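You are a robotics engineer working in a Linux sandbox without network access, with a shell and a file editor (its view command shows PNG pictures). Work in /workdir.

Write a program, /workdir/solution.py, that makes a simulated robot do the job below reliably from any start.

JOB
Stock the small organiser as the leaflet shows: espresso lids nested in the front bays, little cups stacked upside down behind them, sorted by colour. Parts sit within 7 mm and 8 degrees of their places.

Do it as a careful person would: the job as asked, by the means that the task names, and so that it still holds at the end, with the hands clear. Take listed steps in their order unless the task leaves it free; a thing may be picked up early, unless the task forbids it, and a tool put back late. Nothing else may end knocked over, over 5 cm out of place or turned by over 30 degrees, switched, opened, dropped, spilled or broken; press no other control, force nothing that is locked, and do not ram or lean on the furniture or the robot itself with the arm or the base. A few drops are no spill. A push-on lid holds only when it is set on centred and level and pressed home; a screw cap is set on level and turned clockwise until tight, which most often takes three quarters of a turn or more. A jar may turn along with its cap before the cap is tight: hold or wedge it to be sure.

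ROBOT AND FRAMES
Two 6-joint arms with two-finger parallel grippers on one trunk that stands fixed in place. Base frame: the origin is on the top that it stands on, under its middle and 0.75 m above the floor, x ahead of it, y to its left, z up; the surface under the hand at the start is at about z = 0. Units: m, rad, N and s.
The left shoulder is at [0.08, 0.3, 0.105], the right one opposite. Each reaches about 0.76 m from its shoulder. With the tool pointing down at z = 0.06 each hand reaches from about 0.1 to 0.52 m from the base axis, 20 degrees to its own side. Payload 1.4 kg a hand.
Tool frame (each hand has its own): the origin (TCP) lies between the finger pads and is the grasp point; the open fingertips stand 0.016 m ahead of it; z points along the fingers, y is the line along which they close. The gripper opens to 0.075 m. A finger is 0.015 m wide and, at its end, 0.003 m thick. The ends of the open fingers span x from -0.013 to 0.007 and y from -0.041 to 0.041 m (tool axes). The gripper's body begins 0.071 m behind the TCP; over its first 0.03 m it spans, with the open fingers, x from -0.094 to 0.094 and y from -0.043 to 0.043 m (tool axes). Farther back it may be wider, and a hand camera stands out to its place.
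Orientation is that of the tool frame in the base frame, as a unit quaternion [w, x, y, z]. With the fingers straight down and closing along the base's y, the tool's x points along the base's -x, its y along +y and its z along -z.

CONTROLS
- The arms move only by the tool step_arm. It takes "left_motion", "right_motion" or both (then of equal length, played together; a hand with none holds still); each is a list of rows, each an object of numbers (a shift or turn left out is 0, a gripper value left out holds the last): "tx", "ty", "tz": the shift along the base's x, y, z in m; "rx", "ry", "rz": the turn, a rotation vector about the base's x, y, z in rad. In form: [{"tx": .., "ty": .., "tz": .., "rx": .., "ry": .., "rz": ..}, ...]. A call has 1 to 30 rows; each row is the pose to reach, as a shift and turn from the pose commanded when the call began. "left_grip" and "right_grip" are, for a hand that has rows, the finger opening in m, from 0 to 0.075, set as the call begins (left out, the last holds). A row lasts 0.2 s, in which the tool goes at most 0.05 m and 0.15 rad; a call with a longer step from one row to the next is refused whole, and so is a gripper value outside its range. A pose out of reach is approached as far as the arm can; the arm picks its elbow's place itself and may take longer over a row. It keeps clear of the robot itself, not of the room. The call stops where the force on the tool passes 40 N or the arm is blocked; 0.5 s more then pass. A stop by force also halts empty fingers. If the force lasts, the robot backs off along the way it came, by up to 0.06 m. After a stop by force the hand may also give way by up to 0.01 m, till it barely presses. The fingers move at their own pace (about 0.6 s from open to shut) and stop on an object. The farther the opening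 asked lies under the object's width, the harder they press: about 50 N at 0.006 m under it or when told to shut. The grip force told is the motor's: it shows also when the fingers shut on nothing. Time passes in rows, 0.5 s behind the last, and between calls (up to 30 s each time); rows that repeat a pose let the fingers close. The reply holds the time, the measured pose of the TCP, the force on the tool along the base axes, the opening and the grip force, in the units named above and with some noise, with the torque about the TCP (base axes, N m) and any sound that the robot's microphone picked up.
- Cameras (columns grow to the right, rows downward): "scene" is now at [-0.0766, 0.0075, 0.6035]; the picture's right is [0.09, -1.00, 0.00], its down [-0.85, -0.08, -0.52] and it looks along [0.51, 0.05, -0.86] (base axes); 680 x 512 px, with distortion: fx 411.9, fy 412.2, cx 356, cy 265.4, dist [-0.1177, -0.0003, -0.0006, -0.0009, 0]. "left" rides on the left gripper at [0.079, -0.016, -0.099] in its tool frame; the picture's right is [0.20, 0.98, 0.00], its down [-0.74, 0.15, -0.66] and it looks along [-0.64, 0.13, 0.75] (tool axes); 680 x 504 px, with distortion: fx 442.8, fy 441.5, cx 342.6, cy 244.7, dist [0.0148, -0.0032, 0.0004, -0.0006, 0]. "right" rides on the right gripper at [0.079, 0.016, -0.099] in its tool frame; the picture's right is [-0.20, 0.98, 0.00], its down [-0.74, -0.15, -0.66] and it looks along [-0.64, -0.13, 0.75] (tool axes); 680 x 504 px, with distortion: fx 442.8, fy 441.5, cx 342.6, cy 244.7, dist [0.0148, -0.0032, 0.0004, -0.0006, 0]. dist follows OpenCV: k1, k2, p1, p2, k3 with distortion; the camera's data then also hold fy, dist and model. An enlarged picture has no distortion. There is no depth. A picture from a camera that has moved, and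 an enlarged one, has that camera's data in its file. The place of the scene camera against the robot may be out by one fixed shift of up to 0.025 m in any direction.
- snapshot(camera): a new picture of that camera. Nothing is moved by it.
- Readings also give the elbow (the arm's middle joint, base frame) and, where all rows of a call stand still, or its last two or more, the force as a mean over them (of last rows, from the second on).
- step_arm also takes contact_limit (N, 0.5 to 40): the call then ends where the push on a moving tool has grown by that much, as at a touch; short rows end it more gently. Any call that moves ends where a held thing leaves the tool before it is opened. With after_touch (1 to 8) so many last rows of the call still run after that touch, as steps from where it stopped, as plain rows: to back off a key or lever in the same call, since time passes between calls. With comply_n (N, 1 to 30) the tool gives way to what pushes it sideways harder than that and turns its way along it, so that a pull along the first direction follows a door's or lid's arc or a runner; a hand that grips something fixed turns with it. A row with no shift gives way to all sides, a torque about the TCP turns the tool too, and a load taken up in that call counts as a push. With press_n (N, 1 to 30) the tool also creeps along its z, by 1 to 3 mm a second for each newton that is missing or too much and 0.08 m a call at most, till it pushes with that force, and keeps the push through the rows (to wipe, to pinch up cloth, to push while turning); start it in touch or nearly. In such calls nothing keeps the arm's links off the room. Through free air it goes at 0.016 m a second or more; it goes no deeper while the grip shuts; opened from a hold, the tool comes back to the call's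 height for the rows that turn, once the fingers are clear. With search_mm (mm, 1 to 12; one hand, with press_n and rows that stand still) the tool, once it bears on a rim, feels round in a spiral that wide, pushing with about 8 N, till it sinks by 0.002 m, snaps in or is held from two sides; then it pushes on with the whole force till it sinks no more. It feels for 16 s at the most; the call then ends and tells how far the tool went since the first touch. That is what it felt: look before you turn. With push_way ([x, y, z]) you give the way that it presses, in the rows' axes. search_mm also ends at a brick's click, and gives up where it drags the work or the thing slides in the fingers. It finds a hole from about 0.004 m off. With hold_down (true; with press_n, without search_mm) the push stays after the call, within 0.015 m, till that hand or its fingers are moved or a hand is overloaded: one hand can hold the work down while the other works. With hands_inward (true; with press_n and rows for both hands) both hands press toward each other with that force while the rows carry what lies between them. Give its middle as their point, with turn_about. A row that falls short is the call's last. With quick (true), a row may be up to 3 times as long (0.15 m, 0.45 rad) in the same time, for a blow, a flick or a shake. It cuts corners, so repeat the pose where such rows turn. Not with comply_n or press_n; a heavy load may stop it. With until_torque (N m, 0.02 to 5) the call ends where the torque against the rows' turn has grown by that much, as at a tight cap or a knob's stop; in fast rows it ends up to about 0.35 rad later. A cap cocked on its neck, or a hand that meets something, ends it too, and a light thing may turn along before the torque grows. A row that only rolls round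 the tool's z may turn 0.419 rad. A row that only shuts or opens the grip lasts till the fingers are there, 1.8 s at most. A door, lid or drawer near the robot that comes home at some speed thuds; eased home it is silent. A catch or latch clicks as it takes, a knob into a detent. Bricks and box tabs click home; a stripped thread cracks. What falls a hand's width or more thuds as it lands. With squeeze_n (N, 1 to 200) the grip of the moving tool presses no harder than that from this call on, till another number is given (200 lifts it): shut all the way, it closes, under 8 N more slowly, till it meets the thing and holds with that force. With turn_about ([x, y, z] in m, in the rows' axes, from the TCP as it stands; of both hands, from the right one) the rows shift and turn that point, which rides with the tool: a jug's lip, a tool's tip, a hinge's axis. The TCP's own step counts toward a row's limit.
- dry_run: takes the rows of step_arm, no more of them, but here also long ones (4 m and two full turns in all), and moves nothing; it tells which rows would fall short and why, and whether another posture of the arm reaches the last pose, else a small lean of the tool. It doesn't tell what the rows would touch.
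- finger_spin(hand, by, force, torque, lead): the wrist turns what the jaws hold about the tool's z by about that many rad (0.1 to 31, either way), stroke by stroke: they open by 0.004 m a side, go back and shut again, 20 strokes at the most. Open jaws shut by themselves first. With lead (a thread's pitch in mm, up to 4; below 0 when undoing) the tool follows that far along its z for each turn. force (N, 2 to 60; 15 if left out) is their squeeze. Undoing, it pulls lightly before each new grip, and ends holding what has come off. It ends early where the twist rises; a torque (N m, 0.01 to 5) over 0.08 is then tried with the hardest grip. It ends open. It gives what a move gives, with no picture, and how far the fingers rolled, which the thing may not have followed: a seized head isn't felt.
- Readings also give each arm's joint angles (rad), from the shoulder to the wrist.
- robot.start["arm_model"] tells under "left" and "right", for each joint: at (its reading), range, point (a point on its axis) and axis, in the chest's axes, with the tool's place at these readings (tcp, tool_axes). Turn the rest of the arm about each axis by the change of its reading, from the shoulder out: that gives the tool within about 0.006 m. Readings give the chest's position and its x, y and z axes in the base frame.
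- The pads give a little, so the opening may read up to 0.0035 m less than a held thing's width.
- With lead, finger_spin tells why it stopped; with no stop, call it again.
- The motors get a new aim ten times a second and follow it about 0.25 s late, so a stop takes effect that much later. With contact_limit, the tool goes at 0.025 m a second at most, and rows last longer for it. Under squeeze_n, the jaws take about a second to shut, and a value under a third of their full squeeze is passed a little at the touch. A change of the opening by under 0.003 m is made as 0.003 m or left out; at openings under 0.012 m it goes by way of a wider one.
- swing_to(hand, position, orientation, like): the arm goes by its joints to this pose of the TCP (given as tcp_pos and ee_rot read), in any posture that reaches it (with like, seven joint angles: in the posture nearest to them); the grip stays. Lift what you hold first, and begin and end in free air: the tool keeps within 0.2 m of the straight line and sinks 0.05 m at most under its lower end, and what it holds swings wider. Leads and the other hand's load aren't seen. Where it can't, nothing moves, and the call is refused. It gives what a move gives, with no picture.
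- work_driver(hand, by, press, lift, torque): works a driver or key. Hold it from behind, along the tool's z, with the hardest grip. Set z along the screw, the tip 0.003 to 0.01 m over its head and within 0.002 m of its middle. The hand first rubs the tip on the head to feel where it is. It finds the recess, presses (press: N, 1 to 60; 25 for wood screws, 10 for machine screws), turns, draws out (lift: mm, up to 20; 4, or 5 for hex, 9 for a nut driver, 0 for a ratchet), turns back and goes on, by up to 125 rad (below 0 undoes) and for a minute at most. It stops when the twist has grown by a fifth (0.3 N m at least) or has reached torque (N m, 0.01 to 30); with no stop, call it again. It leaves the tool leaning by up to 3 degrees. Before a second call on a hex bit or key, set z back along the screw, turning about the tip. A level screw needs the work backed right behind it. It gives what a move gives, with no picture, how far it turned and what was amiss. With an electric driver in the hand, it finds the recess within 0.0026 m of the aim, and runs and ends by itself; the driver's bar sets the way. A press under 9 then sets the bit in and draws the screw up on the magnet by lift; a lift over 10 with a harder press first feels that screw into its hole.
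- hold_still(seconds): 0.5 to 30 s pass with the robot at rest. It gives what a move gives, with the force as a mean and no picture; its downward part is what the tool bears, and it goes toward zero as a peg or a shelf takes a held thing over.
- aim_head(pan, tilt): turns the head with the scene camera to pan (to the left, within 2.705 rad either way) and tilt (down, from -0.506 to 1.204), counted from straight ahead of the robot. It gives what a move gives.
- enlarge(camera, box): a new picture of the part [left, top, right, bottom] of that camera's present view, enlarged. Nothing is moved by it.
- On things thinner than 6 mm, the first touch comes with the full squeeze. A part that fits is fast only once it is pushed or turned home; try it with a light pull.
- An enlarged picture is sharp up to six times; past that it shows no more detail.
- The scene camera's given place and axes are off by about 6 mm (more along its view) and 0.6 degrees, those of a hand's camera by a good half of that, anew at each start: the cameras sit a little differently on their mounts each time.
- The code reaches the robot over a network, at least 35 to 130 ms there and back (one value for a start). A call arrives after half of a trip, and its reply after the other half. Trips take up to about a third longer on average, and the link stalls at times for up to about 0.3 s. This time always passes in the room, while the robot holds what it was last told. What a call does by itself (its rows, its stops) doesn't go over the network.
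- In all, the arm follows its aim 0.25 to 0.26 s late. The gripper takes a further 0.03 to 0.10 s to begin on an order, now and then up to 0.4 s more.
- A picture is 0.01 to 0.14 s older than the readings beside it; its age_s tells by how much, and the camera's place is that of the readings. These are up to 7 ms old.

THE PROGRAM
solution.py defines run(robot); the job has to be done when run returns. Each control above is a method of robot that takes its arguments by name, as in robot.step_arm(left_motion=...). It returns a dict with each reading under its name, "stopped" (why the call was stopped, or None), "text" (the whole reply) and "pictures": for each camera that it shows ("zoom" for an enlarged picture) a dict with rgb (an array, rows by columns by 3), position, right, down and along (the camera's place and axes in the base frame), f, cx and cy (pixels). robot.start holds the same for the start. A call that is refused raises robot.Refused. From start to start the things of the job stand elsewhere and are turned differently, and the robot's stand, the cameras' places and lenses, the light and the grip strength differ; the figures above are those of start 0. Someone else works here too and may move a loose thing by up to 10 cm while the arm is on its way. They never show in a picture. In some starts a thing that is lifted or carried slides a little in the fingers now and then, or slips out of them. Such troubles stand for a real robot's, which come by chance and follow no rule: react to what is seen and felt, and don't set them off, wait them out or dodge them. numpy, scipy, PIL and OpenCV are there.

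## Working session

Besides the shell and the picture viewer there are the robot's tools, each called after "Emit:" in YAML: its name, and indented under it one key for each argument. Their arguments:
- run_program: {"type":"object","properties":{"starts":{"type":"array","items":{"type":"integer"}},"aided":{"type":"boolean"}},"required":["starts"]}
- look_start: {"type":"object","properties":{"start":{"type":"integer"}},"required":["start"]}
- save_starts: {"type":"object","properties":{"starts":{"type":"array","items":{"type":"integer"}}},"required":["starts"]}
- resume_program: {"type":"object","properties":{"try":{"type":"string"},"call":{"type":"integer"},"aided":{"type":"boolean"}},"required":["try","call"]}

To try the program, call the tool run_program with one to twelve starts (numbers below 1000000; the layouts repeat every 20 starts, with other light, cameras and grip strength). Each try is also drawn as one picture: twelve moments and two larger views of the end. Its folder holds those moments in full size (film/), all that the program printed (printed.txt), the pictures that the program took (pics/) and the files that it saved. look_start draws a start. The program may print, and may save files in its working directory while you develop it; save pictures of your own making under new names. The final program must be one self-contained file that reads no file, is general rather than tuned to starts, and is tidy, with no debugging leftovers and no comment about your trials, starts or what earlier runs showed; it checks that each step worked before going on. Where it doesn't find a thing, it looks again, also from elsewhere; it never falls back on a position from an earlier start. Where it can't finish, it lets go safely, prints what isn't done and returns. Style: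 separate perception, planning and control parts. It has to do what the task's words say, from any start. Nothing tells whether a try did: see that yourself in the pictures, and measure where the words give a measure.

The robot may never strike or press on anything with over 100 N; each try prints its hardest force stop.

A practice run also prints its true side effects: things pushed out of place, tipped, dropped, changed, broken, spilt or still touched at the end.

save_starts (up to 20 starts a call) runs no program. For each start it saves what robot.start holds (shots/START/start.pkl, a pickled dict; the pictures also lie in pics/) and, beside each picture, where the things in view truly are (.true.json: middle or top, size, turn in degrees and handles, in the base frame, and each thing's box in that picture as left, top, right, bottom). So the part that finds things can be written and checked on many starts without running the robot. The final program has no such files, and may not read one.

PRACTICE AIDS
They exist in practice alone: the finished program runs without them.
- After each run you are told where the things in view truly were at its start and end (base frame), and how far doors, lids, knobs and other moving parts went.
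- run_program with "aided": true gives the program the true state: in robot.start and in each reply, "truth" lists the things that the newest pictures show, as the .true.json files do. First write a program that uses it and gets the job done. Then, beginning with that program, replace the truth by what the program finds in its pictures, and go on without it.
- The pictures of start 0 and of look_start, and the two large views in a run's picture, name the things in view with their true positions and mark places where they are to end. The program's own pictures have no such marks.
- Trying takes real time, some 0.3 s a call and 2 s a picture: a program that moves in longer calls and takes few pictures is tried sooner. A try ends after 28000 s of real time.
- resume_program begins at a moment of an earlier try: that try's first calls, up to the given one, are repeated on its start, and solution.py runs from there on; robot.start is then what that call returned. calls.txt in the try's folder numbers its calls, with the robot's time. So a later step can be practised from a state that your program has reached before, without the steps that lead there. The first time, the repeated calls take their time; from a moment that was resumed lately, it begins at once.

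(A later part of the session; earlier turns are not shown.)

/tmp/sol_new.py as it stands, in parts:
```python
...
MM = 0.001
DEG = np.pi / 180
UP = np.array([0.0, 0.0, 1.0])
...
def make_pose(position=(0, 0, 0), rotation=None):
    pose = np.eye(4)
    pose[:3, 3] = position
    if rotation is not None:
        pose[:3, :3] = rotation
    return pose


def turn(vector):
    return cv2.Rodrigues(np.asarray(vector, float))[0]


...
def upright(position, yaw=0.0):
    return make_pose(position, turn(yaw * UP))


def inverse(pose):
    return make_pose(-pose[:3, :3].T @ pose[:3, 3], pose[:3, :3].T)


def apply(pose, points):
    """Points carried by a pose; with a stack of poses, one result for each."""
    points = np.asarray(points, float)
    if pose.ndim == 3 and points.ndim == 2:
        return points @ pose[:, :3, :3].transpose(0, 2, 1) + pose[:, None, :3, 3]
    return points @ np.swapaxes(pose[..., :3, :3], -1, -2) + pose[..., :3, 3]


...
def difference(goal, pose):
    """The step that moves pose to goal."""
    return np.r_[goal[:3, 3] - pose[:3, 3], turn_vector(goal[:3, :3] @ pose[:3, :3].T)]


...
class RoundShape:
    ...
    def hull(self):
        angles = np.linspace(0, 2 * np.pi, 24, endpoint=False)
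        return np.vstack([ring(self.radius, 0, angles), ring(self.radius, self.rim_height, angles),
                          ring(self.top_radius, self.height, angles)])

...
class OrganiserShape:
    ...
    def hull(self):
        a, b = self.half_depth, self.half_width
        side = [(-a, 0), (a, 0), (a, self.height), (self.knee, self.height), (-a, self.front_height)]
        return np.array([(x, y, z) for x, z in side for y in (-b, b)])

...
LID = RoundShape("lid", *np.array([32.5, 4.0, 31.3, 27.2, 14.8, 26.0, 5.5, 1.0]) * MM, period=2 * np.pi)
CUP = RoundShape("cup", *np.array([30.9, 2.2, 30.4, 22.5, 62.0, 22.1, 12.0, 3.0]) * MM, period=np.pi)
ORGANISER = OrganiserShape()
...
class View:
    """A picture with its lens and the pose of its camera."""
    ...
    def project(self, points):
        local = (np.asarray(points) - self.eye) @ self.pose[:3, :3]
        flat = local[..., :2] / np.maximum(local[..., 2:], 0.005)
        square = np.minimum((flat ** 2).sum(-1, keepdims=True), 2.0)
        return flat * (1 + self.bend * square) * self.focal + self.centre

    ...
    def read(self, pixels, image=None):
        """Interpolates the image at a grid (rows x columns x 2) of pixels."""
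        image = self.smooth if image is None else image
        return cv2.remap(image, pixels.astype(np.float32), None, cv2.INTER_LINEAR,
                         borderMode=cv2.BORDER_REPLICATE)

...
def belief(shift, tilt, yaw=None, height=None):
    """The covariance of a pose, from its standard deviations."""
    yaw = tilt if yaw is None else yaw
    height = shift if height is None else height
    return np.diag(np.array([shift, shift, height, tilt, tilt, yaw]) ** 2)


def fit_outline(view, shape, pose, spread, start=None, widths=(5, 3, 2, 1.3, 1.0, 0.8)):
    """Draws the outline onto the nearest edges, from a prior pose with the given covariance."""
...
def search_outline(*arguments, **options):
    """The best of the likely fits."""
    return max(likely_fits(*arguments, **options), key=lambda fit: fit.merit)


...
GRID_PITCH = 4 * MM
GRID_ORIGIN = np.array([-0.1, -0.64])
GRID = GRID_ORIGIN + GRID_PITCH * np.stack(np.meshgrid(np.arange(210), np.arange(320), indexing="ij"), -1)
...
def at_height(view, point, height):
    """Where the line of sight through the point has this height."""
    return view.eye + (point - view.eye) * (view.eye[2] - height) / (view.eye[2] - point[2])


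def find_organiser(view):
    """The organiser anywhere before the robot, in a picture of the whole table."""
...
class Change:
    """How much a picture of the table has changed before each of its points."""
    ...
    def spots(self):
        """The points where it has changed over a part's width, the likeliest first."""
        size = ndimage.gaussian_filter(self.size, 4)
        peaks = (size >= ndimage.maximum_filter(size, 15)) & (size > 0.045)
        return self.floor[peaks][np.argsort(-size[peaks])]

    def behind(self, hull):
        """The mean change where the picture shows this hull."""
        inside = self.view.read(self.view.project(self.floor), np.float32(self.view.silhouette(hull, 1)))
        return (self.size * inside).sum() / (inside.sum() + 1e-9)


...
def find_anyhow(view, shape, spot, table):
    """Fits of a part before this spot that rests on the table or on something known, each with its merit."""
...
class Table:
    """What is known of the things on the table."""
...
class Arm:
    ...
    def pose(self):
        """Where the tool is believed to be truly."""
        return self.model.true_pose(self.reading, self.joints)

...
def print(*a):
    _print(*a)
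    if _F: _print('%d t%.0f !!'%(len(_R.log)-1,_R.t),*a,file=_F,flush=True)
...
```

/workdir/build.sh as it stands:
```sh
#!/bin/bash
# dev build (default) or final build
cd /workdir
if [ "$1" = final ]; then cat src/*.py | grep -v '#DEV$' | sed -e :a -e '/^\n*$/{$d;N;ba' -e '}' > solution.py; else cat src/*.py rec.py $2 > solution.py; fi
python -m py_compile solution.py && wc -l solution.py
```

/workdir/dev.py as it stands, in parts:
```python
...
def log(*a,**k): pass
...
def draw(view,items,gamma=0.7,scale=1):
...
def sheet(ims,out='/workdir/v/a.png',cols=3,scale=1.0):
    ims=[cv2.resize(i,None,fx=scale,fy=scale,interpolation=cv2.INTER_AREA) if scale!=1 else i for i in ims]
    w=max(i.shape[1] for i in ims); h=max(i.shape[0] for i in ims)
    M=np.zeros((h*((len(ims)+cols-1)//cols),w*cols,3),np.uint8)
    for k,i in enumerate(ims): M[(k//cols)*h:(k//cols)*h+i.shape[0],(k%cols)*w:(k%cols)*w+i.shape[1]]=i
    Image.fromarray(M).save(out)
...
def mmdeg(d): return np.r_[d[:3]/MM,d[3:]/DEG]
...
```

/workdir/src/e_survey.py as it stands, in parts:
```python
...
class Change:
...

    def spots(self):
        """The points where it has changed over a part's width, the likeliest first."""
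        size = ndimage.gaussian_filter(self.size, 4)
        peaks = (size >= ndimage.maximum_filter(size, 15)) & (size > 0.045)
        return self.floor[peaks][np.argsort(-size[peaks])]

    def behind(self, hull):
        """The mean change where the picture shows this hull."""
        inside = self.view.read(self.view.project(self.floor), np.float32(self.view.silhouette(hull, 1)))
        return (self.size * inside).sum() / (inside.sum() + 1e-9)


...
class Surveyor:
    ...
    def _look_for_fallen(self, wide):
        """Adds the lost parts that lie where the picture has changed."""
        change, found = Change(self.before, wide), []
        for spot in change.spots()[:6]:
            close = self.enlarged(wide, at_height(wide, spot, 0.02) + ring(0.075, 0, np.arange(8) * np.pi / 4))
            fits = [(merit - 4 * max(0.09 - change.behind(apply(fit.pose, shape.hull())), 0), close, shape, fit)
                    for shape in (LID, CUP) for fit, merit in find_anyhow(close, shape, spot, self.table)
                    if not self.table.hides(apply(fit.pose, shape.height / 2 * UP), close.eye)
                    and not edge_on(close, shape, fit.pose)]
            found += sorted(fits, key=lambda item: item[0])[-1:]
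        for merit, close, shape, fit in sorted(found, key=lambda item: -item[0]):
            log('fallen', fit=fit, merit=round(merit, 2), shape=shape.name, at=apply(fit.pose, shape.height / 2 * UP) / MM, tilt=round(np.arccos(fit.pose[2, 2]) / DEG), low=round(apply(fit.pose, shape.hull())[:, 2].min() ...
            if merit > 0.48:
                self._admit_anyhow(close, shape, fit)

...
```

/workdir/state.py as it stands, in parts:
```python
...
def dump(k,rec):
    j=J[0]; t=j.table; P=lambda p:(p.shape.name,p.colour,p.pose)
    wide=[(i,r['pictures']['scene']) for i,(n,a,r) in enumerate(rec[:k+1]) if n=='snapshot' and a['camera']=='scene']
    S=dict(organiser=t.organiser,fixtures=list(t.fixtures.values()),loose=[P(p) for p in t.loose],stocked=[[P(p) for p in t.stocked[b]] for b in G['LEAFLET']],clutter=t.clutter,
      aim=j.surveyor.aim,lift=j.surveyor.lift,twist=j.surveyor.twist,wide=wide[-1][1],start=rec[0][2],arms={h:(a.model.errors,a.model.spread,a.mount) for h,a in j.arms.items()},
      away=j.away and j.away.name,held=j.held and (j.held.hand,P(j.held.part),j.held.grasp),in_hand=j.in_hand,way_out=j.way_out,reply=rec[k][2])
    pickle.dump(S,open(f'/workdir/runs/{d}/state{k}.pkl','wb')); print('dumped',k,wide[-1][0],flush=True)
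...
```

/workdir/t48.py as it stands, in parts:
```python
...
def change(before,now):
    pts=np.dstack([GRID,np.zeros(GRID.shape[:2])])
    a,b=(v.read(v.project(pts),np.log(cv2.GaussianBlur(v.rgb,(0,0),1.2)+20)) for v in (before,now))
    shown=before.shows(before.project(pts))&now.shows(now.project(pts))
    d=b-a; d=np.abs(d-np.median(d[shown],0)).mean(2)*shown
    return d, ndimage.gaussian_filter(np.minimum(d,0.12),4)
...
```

```bash
cd /workdir && export OMP_NUM_THREADS=1 && cat dev.py | head -40; grep -n 'not in the hand' runs/0{25,30,26,29}_*/dev.txt | cut -c1-150
```

```text
import pickle, json, sys, glob, os, dataclasses
exec(''.join(open(f).read() for f in sorted(glob.glob('/workdir/src/*.py'))))
def log(*a,**k): pass
from PIL import Image
from scipy.optimize import least_squares
np.set_printoptions(precision=2,suppress=True,linewidth=170)
def loadlog(d): return {n:e for n,e in pickle.load(open(f'/workdir/runs/{d}/log.pkl','rb')) if 'pic' in e}
def toolpose(e,h):
    q=e[h+'_ee_rot']; return make_pose(e[h+'_tcp_pos'],Rotation.from_quat([q[1],q[2],q[3],q[0]]).as_matrix())
def draw(view,items,gamma=0.7,scale=1):
    im=(255*(view.rgb/255)**gamma).astype(np.uint8)
    im[view.open==0]=(im[view.open==0]*0.6+np.array([0,0,70])).astype(np.uint8)
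    im=cv2.resize(im,None,fx=scale,fy=scale,interpolation=cv2.INTER_CUBIC)
    for it in items:
        shape,pose=it[:2]; col=it[2] if len(it)>2 else (255,0,0)
        _,px,_=outline_in(view,shape,pose)
        for p in px:
            if np.abs(p).max()<3000: cv2.circle(im,tuple(np.rint(((p+0.5)*scale-0.5)*16).astype(int)),14,col,-1,cv2.LINE_AA,4)
    return im
def sheet(ims,out='/workdir/v/a.png',cols=3,scale=1.0):
    ims=[cv2.resize(i,None,fx=scale,fy=scale,interpolation=cv2.INTER_AREA) if scale!=1 else i for i in ims]
    w=max(i.shape[1] for i in ims); h=max(i.shape[0] for i in ims)
    M=np.zeros((h*((len(ims)+cols-1)//cols),w*cols,3),np.uint8)
    for k,i in enumerate(ims): M[(k//cols)*h:(k//cols)*h+i.shape[0],(k%cols)*w:(k%cols)*w+i.shape[1]]=i
    Image.fromarray(M).save(out)
def label(im,t,at=(5,20),s=0.55):
    cv2.putText(im,t,at,0,s,(0,0,0),3); cv2.putText(im,t,at,0,s,(255,255,0),1); return im
def mmdeg(d): return np.r_[d[:3]/MM,d[3:]/DEG]
def nominal(h):
    s=1 if h=='right' else -1
    R=np.array([[-s*0.2030,0.9792,0],[-0.7384,-s*0.1531,-0.6569],[-0.6432,-s*0.1334,0.7540]]).T
    return make_pose([0.079,s*0.0162,-0.0996],Rotation.from_matrix(R).as_matrix())
U=np.array([MM,MM,MM,DEG,DEG,DEG])
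def shapefit(items,mk,v,vsig,iters=4,reach=3):
    """items: [view,arg,key,pose,prior,sig]; joint GN on shape + pose per key"""
    v0=v.copy(); keys=sorted({i[2] for i in items}); poses={i[2]:i[3] for i in items}; pri={i[2]:(i[4],i[5]) for i in items}
    n=len(v)
    for it in range(iters):
        N=n+6*len(keys); H=np.zeros((N,N)); g=np.zeros(N); rs=[]
        for view,arg,key,*_ in items:
runs/025_start62/dev.txt:30:47 t74 !! Drawing back again, because the white cup is not in the hand.
runs/025_start62/dev.txt:192:232 t382 !! Drawing back again, because the brown cup is not in the hand.
runs/025_start62/dev.txt:398:414 t673 !! Drawing back again, because the black lid is not in the hand.
runs/025_start62/dev.txt:672:621 t1002 !! Drawing back again, because the white lid is not in the hand.
runs/025_start64/dev.txt:31:52 t87 !! Drawing back again, because the white cup is not in the hand.
runs/025_start64/dev.txt:74:111 t250 !! Drawing back again, because the white cup is not in the hand.
runs/025_start64/dev.txt:181:242 t498 !! Trying again, because the white cup is not in the hand.
runs/025_start64/dev.txt:278:361 t699 !! Trying again, because the white cup is not in the hand.
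runs/025_start66/dev.txt:30:49 t82 !! Drawing back again, because the white cup is not in the hand.
runs/025_start66/dev.txt:365:411 t703 !! Drawing back again, because the black lid is not in the hand.
runs/025_start66/dev.txt:506:532 t922 !! Drawing back again, because the black lid is not in the hand.
runs/025_start66/dev.txt:560:568 t1054 !! Trying again, because the black lid is not in the hand.
runs/025_start69/dev.txt:268:297 t507 !! Drawing back again, because the black lid is not in the hand.
runs/025_start69/dev.txt:464:461 t794 !! Drawing back again, because the black lid is not in the hand.
runs/025_start69/dev.txt:483:479 t837 !! Trying again, because the black lid is not in the hand.
runs/025_start69/dev.txt:837:755 t1361 !! Drawing back again, because the white lid is not in the hand.
runs/030_start110/dev.txt:365:374 t613 !! Drawing back again, because the black lid is not in the hand.
runs/030_start110/dev.txt:395:399 t656 !! Drawing back again, because the black lid is not in the hand.
runs/030_start111/dev.txt:522:505 t850 !! Drawing back again, because the white lid is not in the hand.
runs/030_start112/dev.txt:120:155 t249 !! Drawing back again, because the brown cup is not in the hand.
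runs/030_start112/dev.txt:291:310 t503 !! Drawing back again, because the black lid is not in the hand.
runs/030_start112/dev.txt:454:437 t735 !! Drawing back again, because the black lid is not in the hand.
runs/030_start112/dev.txt:485:460 t773 !! Drawing back again, because the black lid is not in the hand.
runs/030_start113/dev.txt:36:59 t109 !! Drawing back again, because the white cup is not in the hand.
runs/030_start113/dev.txt:119:174 t333 !! Drawing back again, because the white cup is not in the hand.
runs/030_start113/dev.txt:139:201 t373 !! Drawing back again, because the white cup is not in the hand.
runs/030_start113/dev.txt:267:353 t641 !! Drawing back again, because the brown cup is not in the hand.
runs/030_start114/dev.txt:159:193 t304 !! Drawing back again, because the black lid is not in the hand.
runs/030_start114/dev.txt:439:427 t693 !! Drawing back again, because the white lid is not in the hand.
runs/030_start114/dev.txt:512:525 t876 !! Drawing back again, because the white lid is not in the hand.
runs/030_start114/dev.txt:545:579 t992 !! Drawing back again, because the white lid is not in the hand.
runs/030_start64/dev.txt:31:52 t89 !! Drawing back again, because the white cup is not in the hand.
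runs/030_start64/dev.txt:76:120 t211 !! Drawing back again, because the white cup is not in the hand.
runs/030_start64/dev.txt:162:238 t420 !! Drawing back again, because the white cup is not in the hand.
runs/030_start64/dev.txt:365:467 t798 !! Drawing back again, because the black lid is not in the hand.
runs/030_start64/dev.txt:846:877 t1580 !! Drawing back again, because the black lid is not in the hand.
runs/026_start74/dev.txt:425:480 t770 !! Drawing back again, because the white lid is not in the hand.
runs/029_start92/dev.txt:389:447 t842 !! Drawing back again, because the white lid is not in the hand.
```

```bash
cd /workdir && export OMP_NUM_THREADS=1 && cat > t69.py <<'E'
# collects the drop cases: scene pictures before and after, the zooms after, and truth
from dev import *
import re
out=[]
for d in sorted(glob.glob('runs/025_*')+glob.glob('runs/030_*')):
    rec=pickle.load(open(d+'/log.pkl','rb'))
    aim=None; scenes=[]
    for i,(n,a,r) in enumerate(rec):
        if n=='aim_head': aim=(a['pan'],a['tilt'])
        if n=='snapshot' and a['camera']=='scene' and aim==(0.0,0.95): scenes.append(i)
    for l in open(d+'/dev.txt'):
        if 'not in the hand' in l:
            k=int(l.split()[0]); b=max(i for i in scenes if i<k); n=min([i for i in scenes if i>k],default=None)
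            if n is None: continue
            T=lambda i:[t for t in (rec[i][2]['truth'] if isinstance(rec[i][2]['truth'],list) else rec[i][2]['truth']['things'])]
            P=lambda i:[t for t in T(i) if t['name'] in('espresso lid','little paper cup')]
            new=[t for t in P(n) if all(np.linalg.norm(np.array(t['centre'])-u['centre'])>0.004 for u in P(b))]
            zooms=[]
            for j in range(n+1,len(rec)):
                if rec[j][0]=='enlarge': zooms.append(rec[j][2]['pictures']['zoom'])
                elif rec[j][0]!='snapshot': break
            out.append(dict(d=d[5:],k=k,before=rec[b][2]['pictures']['scene'],now=rec[n][2]['pictures']['scene'],new=new,truth=T(n),zooms=zooms))
            print(d,k,b,n,[(t['name'][-3:],t['centre'],t['tilt']) for t in new],flush=True)
pickle.dump(out,open('/tmp/drops.pkl','wb'))
E
time python t69.py
```

```text
runs/025_start62 47 29 50 [('cup', [0.411, -0.213, 0.026], 99)]
runs/025_start62 232 215 234 [('cup', [0.14, -0.016, 0.031], 180)]
runs/025_start62 414 397 416 [('lid', [0.323, -0.241, 0.017], 17)]
runs/025_start62 621 604 624 [('lid', [0.242, -0.021, 0.032], 59)]
runs/025_start64 52 31 55 [('cup', [0.396, -0.13, 0.054], 99)]
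runs/025_start64 111 91 114 [('cup', [0.314, -0.034, 0.032], 99)]
runs/025_start64 242 229 244 [('cup', [0.125, -0.126, 0.025], 98)]
runs/025_start64 361 348 363 []
runs/025_start66 49 30 51 [('cup', [0.392, -0.285, 0.031], 180)]
runs/025_start66 411 393 414 [('lid', [0.212, 0.028, 0.031], 55)]
runs/025_start66 532 514 535 [('lid', [0.241, -0.01, 0.014], 180)]
runs/025_start66 568 563 571 []
runs/025_start69 297 278 299 [('lid', [0.174, -0.114, 0.008], 180)]
runs/025_start69 461 439 464 [('lid', [0.247, -0.075, 0.031], 54)]
runs/025_start69 479 464 482 [('lid', [0.213, -0.073, 0.008], 180)]
runs/025_start69 755 737 758 [('lid', [0.291, -0.021, 0.021], 14)]
runs/030_start110 374 352 377 []
runs/030_start110 399 377 402 [('lid', [0.258, -0.078, 0.043], 9)]
runs/030_start111 505 484 508 [('lid', [0.205, 0.052, 0.008], 0)]
runs/030_start112 155 132 158 [('cup', [0.481, -0.212, 0.031], 0)]
runs/030_start112 310 289 313 [('lid', [0.179, -0.031, 0.008], 180)]
runs/030_start112 437 418 439 [('lid', [0.192, -0.042, 0.008], 0)]
runs/030_start112 460 439 463 [('lid', [0.177, -0.025, 0.008], 180)]
runs/030_start113 59 38 62 [('cup', [0.368, -0.027, 0.059], 0)]
runs/030_start113 174 153 177 [('cup', [0.178, 0.015, 0.031], 0)]
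runs/030_start113 201 179 203 [('cup', [0.225, 0.075, 0.031], 180)]
runs/030_start113 353 331 356 [('cup', [0.289, 0.245, 0.026], 99), ('lid', [0.243, 0.189, 0.008], 0)]
runs/030_start114 193 172 196 [('lid', [0.141, -0.039, 0.008], 0)]
runs/030_start114 427 407 429 [('lid', [0.318, 0.136, 0.032], 97)]
runs/030_start114 525 477 529 [('lid', [0.293, -0.024, 0.014], 0), ('lid', [0.295, 0.073, 0.014], 0)]
runs/030_start114 579 529 582 [('lid', [0.176, -0.2, 0.008], 0)]
runs/030_start64 52 31 55 [('cup', [0.097, 0.08, 0.026], 99)]
runs/030_start64 120 98 123 [('cup', [0.318, -0.021, 0.037], 0)]
runs/030_start64 238 217 240 [('cup', [0.176, -0.095, 0.026], 99)]
runs/030_start64 467 444 470 [('lid', [0.263, 0.058, 0.008], 180)]
runs/030_start64 877 857 880 [('lid', [0.317, -0.124, 0.03], 4)]
real	0m11.699s
user	0m3.564s
sys	0m4.138s
```

```bash
cd /workdir && export OMP_NUM_THREADS=1 && cat > t70.py <<'E'
from dev import *
C=pickle.load(open('/tmp/drops.pkl','rb'))
def greedy(ch,sig=4,apart=0.045,thr=0.045):
    size=ndimage.gaussian_filter(ch.size,sig); out=[]
    while size.max()>thr and len(out)<12:
        i=np.unravel_index(size.argmax(),size.shape); out.append(ch.floor[i])
        size[np.linalg.norm(GRID-GRID[i],axis=2)<apart]=0
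    return np.array(out).reshape(-1,3)
ims=[]
for c in C:
    if not c['new']: continue
    a,b=View(c['before']),View(c['now']); ch=Change(a,b); t=c['new'][0]
    org=[x for x in c['truth'] if x['name']=='small organiser'][0]; O=upright((*org['centre'][:2],0),(org['yaw']+90)*DEG)
    f=fit_outline(b,ORGANISER,find_organiser(b).pose,belief(0.01,0.5*DEG)); p=apply(f.pose@inverse(O),t['centre'])
    row=[]
    for S in (ch.spots(),greedy(ch),greedy(ch,apart=0.055)):
        e=[np.abs(at_height(b,s,p[2])-p).max()/MM for s in S]
        first=next((i for i,x in enumerate(e) if x<28),-1)
        row.append('n%2d first %2d err %3.0f'%(len(S),first,e[first] if first>=0 else min(e,default=999)))
    print(c['d'],c['k'],t['name'][-3:],t['tilt'],'|'.join(row),flush=True)
    if c['k'] in(399,427,877,755):
        im=cv2.cvtColor(np.uint8(ndimage.gaussian_filter(ch.size,4)/0.12*255),cv2.COLOR_GRAY2RGB); raw=cv2.cvtColor(np.uint8(ch.size/0.12*255),cv2.COLOR_GRAY2RGB)
        q=((at_height(b,p,0)[:2]-GRID_ORIGIN)/GRID_PITCH).astype(int)
        for x in (im,raw): cv2.circle(x,(int(q[1]),int(q[0])),8,(0,255,0),1); ims.append(cv2.resize(np.ascontiguousarray(x[::-1,::-1]),None,fx=1.5,fy=1.5))
sheet(ims,cols=4)
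E
time python t70.py
```

```text
025_start62 47 cup 99 n 1 first  0 err  23|n 8 first  0 err  23|n 4 first  0 err  23
025_start62 232 cup 180 n 1 first  0 err   6|n 8 first  0 err   6|n 6 first  0 err   6
025_start62 414 lid 17 n 3 first  0 err  10|n10 first  0 err  10|n 5 first  0 err  10
025_start62 621 lid 59 n 3 first  0 err   4|n11 first  0 err   4|n 5 first  0 err   4
025_start64 52 cup 99 n 3 first  0 err  15|n12 first  0 err  15|n 9 first  0 err  15
025_start64 111 cup 99 n 3 first  1 err   9|n12 first  1 err   9|n11 first  1 err   9
025_start64 242 cup 98 n 1 first  0 err  26|n 6 first  0 err  26|n 2 first  0 err  26
025_start66 49 cup 180 n 2 first -1 err  38|n12 first  2 err  19|n 8 first  2 err  19
025_start66 411 lid 55 n 2 first  1 err  19|n10 first  1 err  19|n 4 first  1 err  19
025_start66 532 lid 180 n 2 first  1 err  12|n10 first  1 err  12|n 4 first  1 err  12
025_start69 297 lid 180 n 2 first  0 err   6|n12 first  0 err   6|n 6 first  0 err   6
025_start69 461 lid 54 n 2 first  0 err  14|n12 first  0 err  14|n 6 first  0 err  14
025_start69 479 lid 180 n 1 first  0 err   5|n 8 first  0 err   5|n 5 first  0 err   5
025_start69 755 lid 14 n 2 first  1 err  20|n10 first  1 err  20|n 4 first  1 err  20
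030_start110 399 lid 9 n 2 first -1 err  62|n12 first  2 err  15|n 5 first  2 err  11
030_start111 505 lid 0 n 2 first  0 err  12|n 7 first  0 err  12|n 4 first  0 err  12
030_start112 155 cup 0 n 2 first  1 err  28|n12 first  1 err  28|n 8 first  1 err  28
030_start112 310 lid 180 n 2 first  0 err  12|n 7 first  0 err  12|n 4 first  0 err  12
030_start112 437 lid 0 n 2 first  0 err   7|n 8 first  0 err   7|n 4 first  0 err   7
030_start112 460 lid 180 n 1 first  0 err   9|n 7 first  0 err   9|n 4 first  0 err   9
030_start113 59 cup 0 n 2 first  0 err  20|n11 first  0 err  20|n 6 first  0 err  20
030_start113 174 cup 0 n 3 first -1 err  33|n11 first  7 err  20|n 6 first -1 err  33
030_start113 201 cup 180 n 3 first  2 err  13|n12 first  2 err  13|n 9 first  2 err  13
030_start113 353 cup 99 n 4 first  0 err  19|n12 first  0 err  19|n12 first  0 err  19
030_start114 193 lid 0 n 2 first  1 err   5|n12 first  1 err   5|n 7 first  1 err   5
030_start114 427 lid 97 n 2 first -1 err  39|n 8 first  1 err  21|n 5 first  1 err  28
030_start114 525 lid 0 n 7 first -1 err  64|n12 first -1 err  59|n12 first -1 err  47
030_start114 579 lid 0 n 7 first  1 err  10|n12 first  1 err  10|n10 first  1 err  10
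030_start64 52 cup 99 n 2 first -1 err  33|n12 first  2 err   8|n12 first  3 err  15
030_start64 120 cup 0 n 3 first  1 err   8|n12 first  1 err   8|n 7 first  1 err   8
030_start64 238 cup 99 n 2 first -1 err  32|n 9 first  2 err   9|n 5 first  2 err  20
030_start64 467 lid 180 n 1 first  0 err  11|n 9 first  0 err  11|n 4 first  0 err  11
030_start64 877 lid 4 n 2 first  1 err  10|n 9 first  1 err  10|n 5 first  1 err  10
real	1m40.880s
user	1m39.933s
sys	0m2.639s
```

View /workdir/v/a.png

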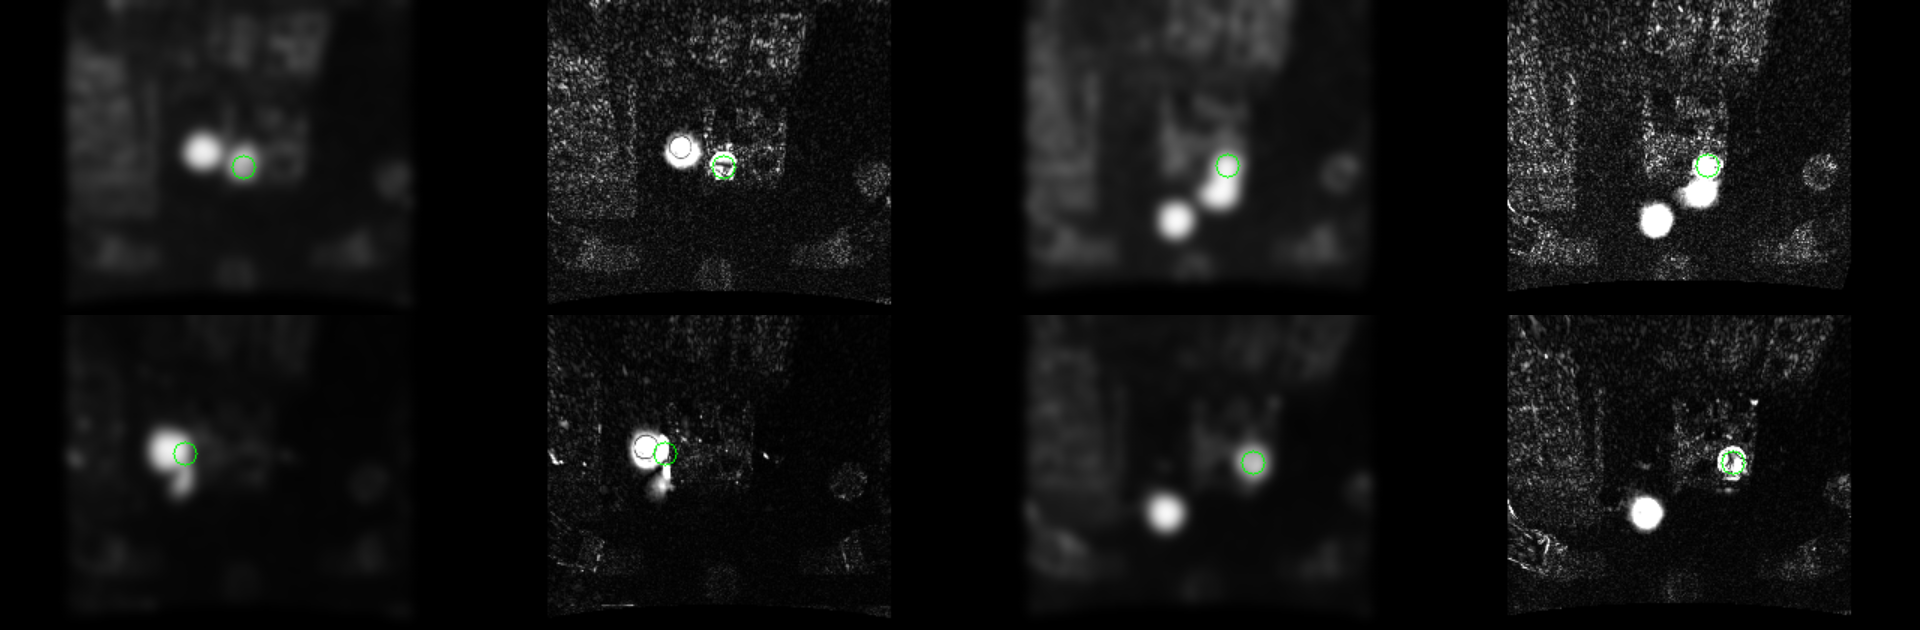

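```bash
cd /workdir && export OMP_NUM_THREADS=1 && cat mkresume.py; cat /tmp/x_resume.py | cut -c1-200 | head -30; cat > t71.py <<'E'
from dev import *
C=pickle.load(open('/tmp/drops.pkl','rb'))
_eo=edge_on
for c in C:
    if (c['d'],c['k']) not in(('030_start114',427),('030_start110',399)): continue
    a,b=View(c['before']),View(c['now']); ch=Change(a,b); t=c['new'][0]
    org=[x for x in c['truth'] if x['name']=='small organiser'][0]; O=upright((*org['centre'][:2],0),(org['yaw']+90)*DEG)
    f=fit_outline(b,ORGANISER,find_organiser(b).pose,belief(0.01,0.5*DEG)); fix=O@inverse(f.pose)
    for v in (a,b): v.pose=fix@v.pose
    ch=Change(a,b); T=Table(); T.organiser=O
    size=ndimage.gaussian_filter(ch.size,4); S=[]
    while size.max()>0.045 and len(S)<4:
        i=np.unravel_index(size.argmax(),size.shape); S.append(ch.floor[i]); size[np.linalg.norm(GRID-GRID[i],axis=2)<0.045]=0
    print(c['d'],t['centre'],t['tilt'])
    edge_on=lambda *a:False
    for s in S:
        zs=[View(z) for z in c['zooms']]
        for z in zs: z.pose=fix@z.pose
        z=min(zs,key=lambda z:np.abs(z.project(at_height(b,s,0.02))-(340,256)).max())
        for shape in (LID,CUP):
            for fit,m in find_anyhow(z,shape,s,T):
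                if m>0.35: print('  ',s[:2]/MM,shape.name,'m %.2f'%m,'behind %.3f'%ch.behind(apply(fit.pose,shape.hull())),apply(fit.pose,shape.height/2*UP)/MM,'tilt %.0f'%(np.arccos(fit.pose[2,2])/DEG),'edge',_eo(z,shape,fit.pose),flush=True)
E
time python t71.py
```

```text
# mkresume.py state.pkl [rest] [extra.py] -> dev build that goes on from a dumped state
import sys,pickle,zlib,base64,os,numpy as np,cv2
S=pickle.load(open(sys.argv[1],'rb')); S.pop('reply'); st=S['start']=dict(S['start']); st.pop('truth',None)
st['pictures']={h:dict(p,rgb=np.zeros((16,16,3),np.uint8)) for h,p in st['pictures'].items()}
S['wide']=dict(S['wide'],rgb=cv2.imencode('.jpg',np.asarray(S['wide']['rgb']),[cv2.IMWRITE_JPEG_QUALITY,97])[1].tobytes())
if 'rest' in sys.argv: S['away']=None
extra=''.join(open(a).read() for a in sys.argv[2:] if a.endswith('.py'))
open('/tmp/x_resume.py','w').write(open('restore.py').read()+'''
def _run(robot):
    import zlib,base64
    S=_pk.loads(zlib.decompress(base64.b64decode(%r)))
    S['wide']['rgb']=cv2.imdecode(np.frombuffer(S['wide']['rgb'],np.uint8),1)
    job=restore(robot,S); job.withdraw=lambda arm:None; job.go_to_rest(); job.run()
'''%base64.b64encode(zlib.compress(pickle.dumps(S))).decode()+extra)
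os.system('./build.sh dev /tmp/x_resume.py')


def restore(robot,S):
    """dev: a Job in a dumped state"""
    now=robot.start; robot.start=S['start']; job=Job(robot); robot.start=now
    SH={'lid':LID,'cup':CUP}; P=lambda p:Part(SH[p[0]],p[1],p[2]); t=job.table
    t.organiser,t.clutter=S['organiser'],S['clutter']; t.fixtures=dict(zip(t.fixtures,S['fixtures'])); t.loose=[P(p) for p in S['loose']]
    t.stocked={b:[P(p) for p in ps] for b,ps in zip(LEAFLET,S['stocked'])}
    s=job.surveyor; s.aim,s.lift,s.twist=S['aim'],S['lift'],S['twist']; s.before=s._view(S['wide'])
    for h,a in job.arms.items(): a.model.errors,a.model.spread,a.mount=S['arms'][h]; a.state=now; a.mount_measured=True
    job.uncalibrated=[]; job.away=S['away'] and job.arms[S['away']]; job.in_hand=S['in_hand']; job.way_out=S['way_out']
    job.held=S['held'] and Move(S['held'][0],P(S['held'][1]),S['held'][2],None,0)
    job.planner=Planner(t,{h:a.model for h,a in job.arms.items()},job.failures)
    return job

_STATE='eJzs3QlcTHv/B/Bpl6UuiiKFZCmJbEU11pKIooRI2qVFSUXK1qpFO6EskSwlSmVpSlqpkIQSLYSkQomSf65n7v0315iJdEqf9/O87lfNNHP28znn9zvn7GAPNOMm/W17wFhPbgsrI11zE2sDqwDPQeY2Zpb2E3T0LKwMJpjZbNxsomtlpWsf4NlXx8pAz8Lc
def _run(robot):
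    import zlib,base64
    S=_pk.loads(zlib.decompress(base64.b64decode(_STATE)))
    S['wide']['rgb']=cv2.imdecode(np.frombuffer(S['wide']['rgb'],np.uint8),1)
    job=restore(robot,S); arm=job.arms['left']; h=np.array([np.cos(45*DEG),np.sin(45*DEG),0])
    def look(tag):
        r=robot.snapshot(camera='left'); T=r['truth']; T=T if isinstance(T,list) else T['things']
        L=[t for t in T if t['name']=='espresso lid' and np.linalg.norm(np.array(t['centre'])-arm.pose[:3,3])<0.08]
        R=arm.pose
        print(tag,'pose',R[:3,3]/MM,'lean %.1f'%(np.arctan2(-R[2,0],-R[2,2])/DEG),'F',arm.state['left_force'],'gap',arm.gap,arm.state['left_grip_force'],[(t['centre'],t['tilt'],t['foot_top_z']) for t 
    def call(rows,**k):
        arm.state=robot.step_arm(left_motion=[dict(zip(ROW_KEYS,map(float,r))) for r in rows],**k)
    look('hover')
    P=arm.pose; low=apply(P@job.in_hand,LID.hull())[:,2].min()
030_start110 [0.258, -0.078, 0.043] 9
   [220. -68.] cup m 0.35 behind 0.112 [240.75 -77.12  30.27] tilt 171 edge False
   [268. -80.] lid m 0.68 behind 0.112 [279.55 -82.78   7.65] tilt 1 edge False
   [268. -80.] lid m 0.70 behind 0.113 [269.87 -79.91  21.54] tilt 8 edge False
   [268. -80.] lid m 0.79 behind 0.111 [261.73 -78.45  35.59] tilt 8 edge False
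   [268. -80.] lid m 0.57 behind 0.110 [253.62 -77.22  48.26] tilt 11 edge False
   [268. -80.] cup m 0.39 behind 0.112 [243.28 -75.18  28.79] tilt 179 edge False
   [268. -80.] cup m 0.46 behind 0.088 [283.87 -83.63  30.32] tilt 110 edge False
   [268. -80.] cup m 0.42 behind 0.109 [238.96 -78.56  60.12] tilt 138 edge False
030_start114 [0.318, 0.136, 0.032] 97
   [352. 180.] cup m 0.42 behind 0.094 [343.15 160.91  26.09] tilt 99 edge False
   [352. 180.] cup m 0.36 behind 0.106 [314.22 159.19  27.04] tilt 98 edge False
   [316. 152.] cup m 0.42 behind 0.106 [314.51 159.26  26.69] tilt 98 edge False
   [316. 152.] cup m 0.36 behind 0.105 [313.87 159.15  27.23] tilt 98 edge False
   [316. 152.] cup m 0.41 behind 0.105 [289.16 152.91  59.15] tilt 82 edge False
   [316. 152.] cup m 0.35 behind 0.106 [286.42 150.17  76.25] tilt 98 edge False
   [364. 136.] cup m 0.42 behind 0.014 [382.05  97.32  26.48] tilt 98 edge False
   [364. 136.] cup m 0.42 behind 0.022 [316.7   96.69  25.53] tilt 99 edge False
   [364. 136.] cup m 0.41 behind 0.020 [285.47  89.76  60.37] tilt 82 edge False
   [364. 136.] cup m 0.45 behind 0.020 [269.42  85.8   80.77] tilt 82 edge False
real	1m29.493s
user	1m28.337s
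sys	0m0.874s
```

```bash
cd /workdir && export OMP_NUM_THREADS=1 && cat > t72.py <<'E'
from dev import *
C=pickle.load(open('/tmp/drops.pkl','rb'))
c=[c for c in C if (c['d'],c['k'])==('030_start114',427)][0]
b=View(c['now']); t=c['new'][0]; print(t)
org=[x for x in c['truth'] if x['name']=='small organiser'][0]; O=upright((*org['centre'][:2],0),(org['yaw']+90)*DEG)
f=fit_outline(b,ORGANISER,find_organiser(b).pose,belief(0.01,0.5*DEG)); fix=O@inverse(f.pose); b.pose=fix@b.pose
zs=[View(z) for z in c['zooms']]
for z in zs: z.pose=fix@z.pose
ims=[]
R=turn(-90*DEG*UP)@turn((0,97*DEG,0)); P=make_pose(np.array(t['centre'])-R@(LID.height/2*UP),R)
for z in zs:
    if np.abs(z.project(np.array(t['centre']))-(340,256)).max()>250: continue
    fit=search_outline(z,LID,P,belief(0.006,6*DEG),8*MM,tries=8)
    print(fit.merit,mmdeg(difference(fit.pose,P)))
    ims.append(draw(z,[(LID,P,(0,255,0)),(LID,fit.pose)]))
sheet(ims)
E
time python t72.py
```

```text
{'name': 'espresso lid', 'centre': [0.318, 0.136, 0.032], 'size': [0.065, 0.065, 0.015], 'yaw': 171.0, 'tilt': 97, 'foot_top_z': [-0.014, 0.079]}
0.5729260745023803 [-3.18 -1.74  2.8   1.27 -0.33  2.7 ]
0.6092013000961979 [ 1.26 -3.63 -5.32  1.52 -0.37  3.02]
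real	0m5.745s
user	0m5.051s
sys	0m0.721s
```

View /workdir/v/a.png

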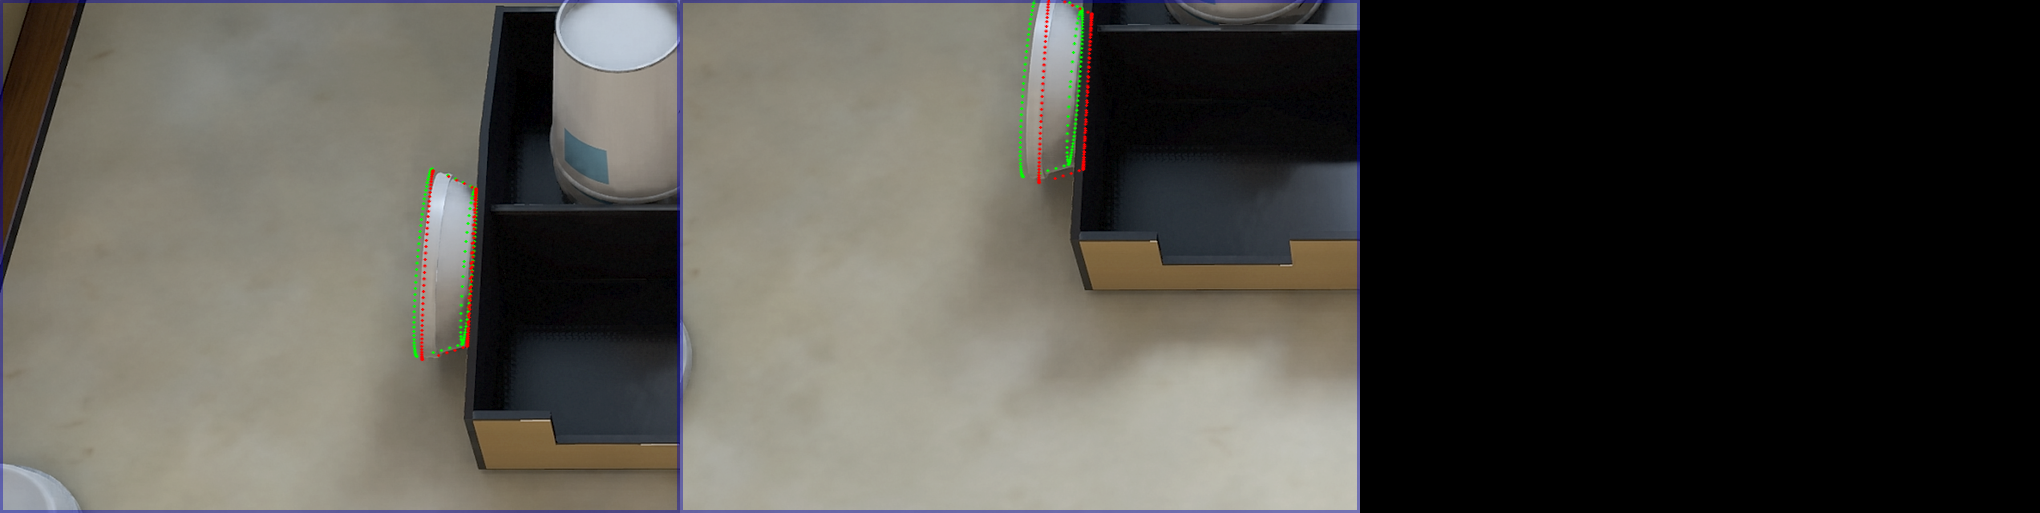

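```bash
cd /workdir && export OMP_NUM_THREADS=1 && python - <<'E'
p='src/e_survey.py'; s=open(p).read()
old=s[s.index('    def spots(self):'):s.index('    def behind(self, hull):')]
new='''    def spots(self):
        """Points that cover where it has changed over a part's width, the likeliest first."""
        size = ndimage.gaussian_filter(self.size, 4)
        while size.max() > 0.045:
            spot = self.floor[np.unravel_index(size.argmax(), size.shape)]
            size[np.linalg.norm(self.floor - spot, axis=2) < 0.045] = 0
            yield spot

'''
s=s.replace(old,new).replace("for spot in change.spots()[:6]:","for spot in itertools.islice(change.spots(), 6):")
open(p,'w').write(s)
E
grep -l "way_out" *.py | head; for f in $(grep -l "way_out=\|'way_out'" t*.py dump*.py 2>/dev/null| tail -1); do echo $f; cat $f; done; cat restore.py | head -5; sed -n 395,405p runs/030_start110/calls.txt | cut -c1-150
```

```text
e1.py
restore.py
solution.py
state.py


def restore(robot,S):
    """dev: a Job in a dumped state"""
    now=robot.start; robot.start=S['start']; job=Job(robot); robot.start=now
395 652.8 s step_arm
396 653.0 s snapshot
397 654.2 s step_arm
398 654.3 s snapshot
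399 655.6 s step_arm
400 660.9 s step_arm
401 662.1 s step_arm
402 662.2 s snapshot
403 662.5 s enlarge
404 662.9 s enlarge
405 664.2 s enlarge
```

```bash
cd /workdir && cat state.py; sed -n 360,402p runs/030_start110/dev.txt | cut -c1-200
```

```text
# state.py solution run call... : replays a run with the program that made it; dumps the Job's state before those calls' successors
import sys,pickle,glob,os
src=open(sys.argv[1]).read(); os.makedirs('/tmp/rp',exist_ok=True); d=sys.argv[2]; calls=sorted(map(int,sys.argv[3:]))
G={'__name__':'__main__'}; exec(src,G); J=[]
_i=G['Job'].__init__
def init(s,r): J.append(s); _i(s,r)
G['Job'].__init__=init
def dump(k,rec):
    j=J[0]; t=j.table; P=lambda p:(p.shape.name,p.colour,p.pose)
    wide=[(i,r['pictures']['scene']) for i,(n,a,r) in enumerate(rec[:k+1]) if n=='snapshot' and a['camera']=='scene']
    S=dict(organiser=t.organiser,fixtures=list(t.fixtures.values()),loose=[P(p) for p in t.loose],stocked=[[P(p) for p in t.stocked[b]] for b in G['LEAFLET']],clutter=t.clutter,
      aim=j.surveyor.aim,lift=j.surveyor.lift,twist=j.surveyor.twist,wide=wide[-1][1],start=rec[0][2],arms={h:(a.model.errors,a.model.spread,a.mount) for h,a in j.arms.items()},
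      away=j.away and j.away.name,held=j.held and (j.held.hand,P(j.held.part),j.held.grasp),in_hand=j.in_hand,way_out=j.way_out,reply=rec[k][2])
    pickle.dump(S,open(f'/workdir/runs/{d}/state{k}.pkl','wb')); print('dumped',k,wide[-1][0],flush=True)
class Replay:
    class Refused(Exception): pass
    def __init__(s,d):
        s.rec=pickle.load(open(f'/workdir/runs/{d}/log.pkl','rb')); s.start=s.rec[0][2]; s.k=0
    def __getattr__(s,n):
        def g(**a):
            if s.k in calls: dump(s.k,s.rec)
            s.k+=1
            if s.k>calls[-1] or s.k>=len(s.rec) or s.rec[s.k][0]!=n: raise SystemExit('end of log %d'%s.k)
            return s.rec[s.k][2]
        return g
G['Rec'].save=lambda s:0; os.chdir('/tmp/rp')
try: G['run'](Replay(d))
except SystemExit as e: print(e)
366 t604 held s0.79 v0.86 [-0.8  0.2  0.8  0.  -0.3 -1. ] gap 64.3/21.6 Fz -0.8 mark -1
367 t607 !! INJECT drop black lid at [148.4  62.4  60.8] in org [-190.    72.9   60.8]
370 t610 !! Trying again, because injected drop.
371 t610 held? s0.07 v0.84 [ 0.6 -0.3  1.9 -1.7  1.1 -0.1] gap 62.4/0.0 Fz -0.8 mark None
373 t612 held? s0.07 v0.88 [-1.6  0.9  0.7  0.1 -0.6 -0. ] gap 62.4/0.1 Fz 0.8 mark None
374 t613 !! Drawing back again, because the black lid is not in the hand.
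378 t620 insp s0.76 v1.00 [-0.5 -0.8  0.   0.  -0.   0.4]
379 t620 fallen s0.66 v1.00 {'merit': np.float32(0.64), 'shape': 'lid', 'at': array([148.9,  60.8,   7.2]), 'tilt': 2, 'low': -1}
379 t620 bay s0.93 v1.00 [-0.  -0.2 -0.1 -0.   0.3  0. ] mark 0 {'part': 'white cup at (0.376, 0.040)', 'anyhow': False}
379 t620 top {'bay': 'white cups', 'dev': np.float64(0.06)}
379 t620 bay s0.82 v1.00 [-0.1 -0.1 -0.  -0.   0.1  0. ] mark 0 {'part': 'brown cup at (0.374, -0.062)', 'anyhow': False}
379 t620 top {'bay': 'brown cups', 'dev': np.float64(0.01)}
379 t620 bay s0.85 v1.00 [-0.4 -0.1 -0.2 -0.2  2.1 -0. ] mark 0 {'part': 'black lid at (0.299, -0.060)', 'anyhow': False}
379 t620 top {'bay': 'black lids', 'dev': np.float64(0.04)}
379 t620 survey org [338.2 -11.1] -0.2 loose 4 all True 
      TRUE cup [-0.3  2.5] z 28 yaw 0 tilt 0 
      TRUE cup [-0.3  2.5] z 40 yaw 0 tilt 0 
      TRUE cup [-1.3 -0.5] z 40 yaw -3 tilt 0 
      TRUE cup [-1.3 -0.5] z 28 yaw 177 tilt 0 
      TRUE lid [0.3 0.5] z 16 yaw 1 tilt 0 
      TRUE lid [1.3 0.5] z 11 yaw 1 tilt 0 
      TRUE lid [1.3 0.5] z 6 yaw 1 tilt 0
379 t620 MOVE black lid at (0.149, 0.061) left lean 17 yaw -99 -> -0 BAY cost 6.0
382 t636 locate s0.83 v1.00 [-1.1  0.  -0.8  0.2 -0.2 -0. ] {'again': False}
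382 t636 mark mark -3
385 t638 locate s0.83 v1.00 [-0.8  1.1  1.   0.1 -0.1 -0. ] {'again': True}
385 t638 mark mark 0
386 t640 down [  0.3  -0.7 -10.5   0.   -0.2   0.1] gap 75.0/0.0 Fz 1.3
387 t641 down [ 0.1  0.6 -1.4  0.1 -0.2 -0. ] gap 75.0/0.1 Fz 3.8
389 t643 grip [-0.3  0.8 -1.2 -0.   0.1 -0.3] gap 64.5/21.0 Fz 3.9
391 t644 held s0.79 v0.85 [ 0.6 -0.5  0.3  0.1  0.   0. ] gap 64.5/20.5 Fz -1.3 mark 0
392 t650 !! INJECT drop black lid at [267.5 -62.2  73.8] in org [-70.5 -51.3  73.8]
395 t653 !! Trying again, because injected drop.
396 t653 held? s0.22 v0.91 [-5.7  1.3 -4.7  1.5 -1.1 -0. ] gap 61.9/0.0 Fz 0.8 mark None
398 t654 held? s0.21 v0.91 [-6.8  1.3 -4.2  0.7  0.1  0.1] gap 61.9/0.0 Fz -0.7 mark None
399 t656 !! Drawing back again, because the black lid is not in the hand.
403 t662 insp s0.72 v1.00 [-0.5 -0.8  0.   0.  -0.   0.4]
405 t662 fallen s0.35 v1.00 {'merit': 0.29, 'shape': 'cup', 'at': array([242. , -60.3,  33.1]), 'tilt': 166, 'low': -2}
405 t662 fallen s0.07 v1.00 {'merit': 0.07, 'shape': 'lid', 'at': array([161.8,  71.5,   7.9]), 'tilt': 180, 'low': 0}
423 t690 bay s0.93 v1.00 [-0.  -0.2 -0.1 -0.   0.3  0. ] mark 0 {'part': 'white cup at (0.376, 0.040)', 'anyhow': False}
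423 t690 top {'bay': 'white cups', 'dev': np.float64(0.06)}
423 t690 bay s0.82 v1.00 [-0.2 -0.1 -0.  -0.   0.2  0. ] mark 0 {'part': 'brown cup at (0.374, -0.062)', 'anyhow': False}
423 t690 top {'bay': 'brown cups', 'dev': np.float64(0.01)}
```

```bash
cd /workdir && export OMP_NUM_THREADS=1 && time python state.py runs/030_start110/solution.py 030_start110 401 && python mkresume.py runs/030_start110/state401.pkl rest
```

```text
INJECT drop black lid at [148.4  62.4  60.8] in org [-190.    72.9   60.8]
Trying again, because injected drop.
Drawing back again, because the black lid is not in the hand.
INJECT drop black lid at [267.5 -62.2  73.8] in org [-70.5 -51.3  73.8]
Trying again, because injected drop.
Drawing back again, because the black lid is not in the hand.
dumped 401 377
end of log 402
2211 solution.py
real	2m42.814s
user	2m40.708s
sys	0m1.485s
```

Emit:
resume_program:
  try: "030_start110"
  call: 401
  aided: true

```text
start 110: the program ran to its end; ended at 1017 s after 177 calls; force stops 0; side effects: none; picture: runs/031_start110/film.png
truly, at the start (base frame, m): small organiser middle [0.332, -0.025, 0.033], turned -90.0 degrees; little paper cup middle [0.447, -0.188, 0.031], turned -115.0 degrees; little paper cup middle [0.437, 0.233, 0.031], turned -45.0 degrees; little paper cup middle [0.442, 0.137, 0.031], turned -65.0 degrees; little paper cup middle [0.495, -0.297, 0.031], turned 6.0 degrees; espresso lid middle [0.243, -0.219, 0.008], turned -18.0 degrees; espresso lid middle [0.395, -0.305, 0.008], turned 28.0 degrees; espresso lid middle [0.339, 0.233, 0.008], turned 116.0 degrees; espresso lid middle [0.247, 0.14, 0.008], turned -161.0 degrees; espresso lid middle [0.345, 0.139, 0.008], turned -130.0 degrees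; espresso lid middle [0.244, 0.235, 0.008], turned -47.0 degrees; espresso lid middle [0.349, -0.188, 0.008], turned 36.0 degrees; cup lid middle [0.346, 0.337, 0.041], turned 120.0 degrees; cup lid middle [0.346, 0.337, 0.035], turned 30.0 degrees; cup lid middle [0.265, -0.375, 0.009], turned 10.0 degrees; paper cup middle [0.39, -0.47, 0.065], turned -70.0 degrees
truly, at the end (base frame, m): small organiser middle [0.331, -0.026, 0.033], turned -90.0 degrees; little paper cup middle [0.369, 0.026, 0.059], turned -90.0 degrees; little paper cup middle [0.369, 0.026, 0.071], turned -90.0 degrees; little paper cup middle [0.368, -0.076, 0.071], turned -93.0 degrees; little paper cup middle [0.368, -0.076, 0.059], turned 87.0 degrees; espresso lid middle [0.293, -0.075, 0.024], turned -89.0 degrees; espresso lid middle [0.294, -0.075, 0.019], turned -89.0 degrees; espresso lid middle [0.294, -0.075, 0.029], turned -90.0 degrees; espresso lid middle [0.294, -0.075, 0.014], turned -89.0 degrees; espresso lid middle [0.292, 0.024, 0.019], turned -90.0 degrees; espresso lid middle [0.292, 0.024, 0.014], turned -90.0 degrees; espresso lid middle [0.292, 0.023, 0.024], turned -89.0 degrees; sponge middle [0.035, -0.52, 0.016]; teaspoon middle [0.155, -0.55, 0.007], turned -82.0 degrees; cup lid middle [0.265, -0.5, 0.009], turned -60.0 degrees; mug middle [0.235, -0.645, 0.048], turned -110.0 degrees
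```

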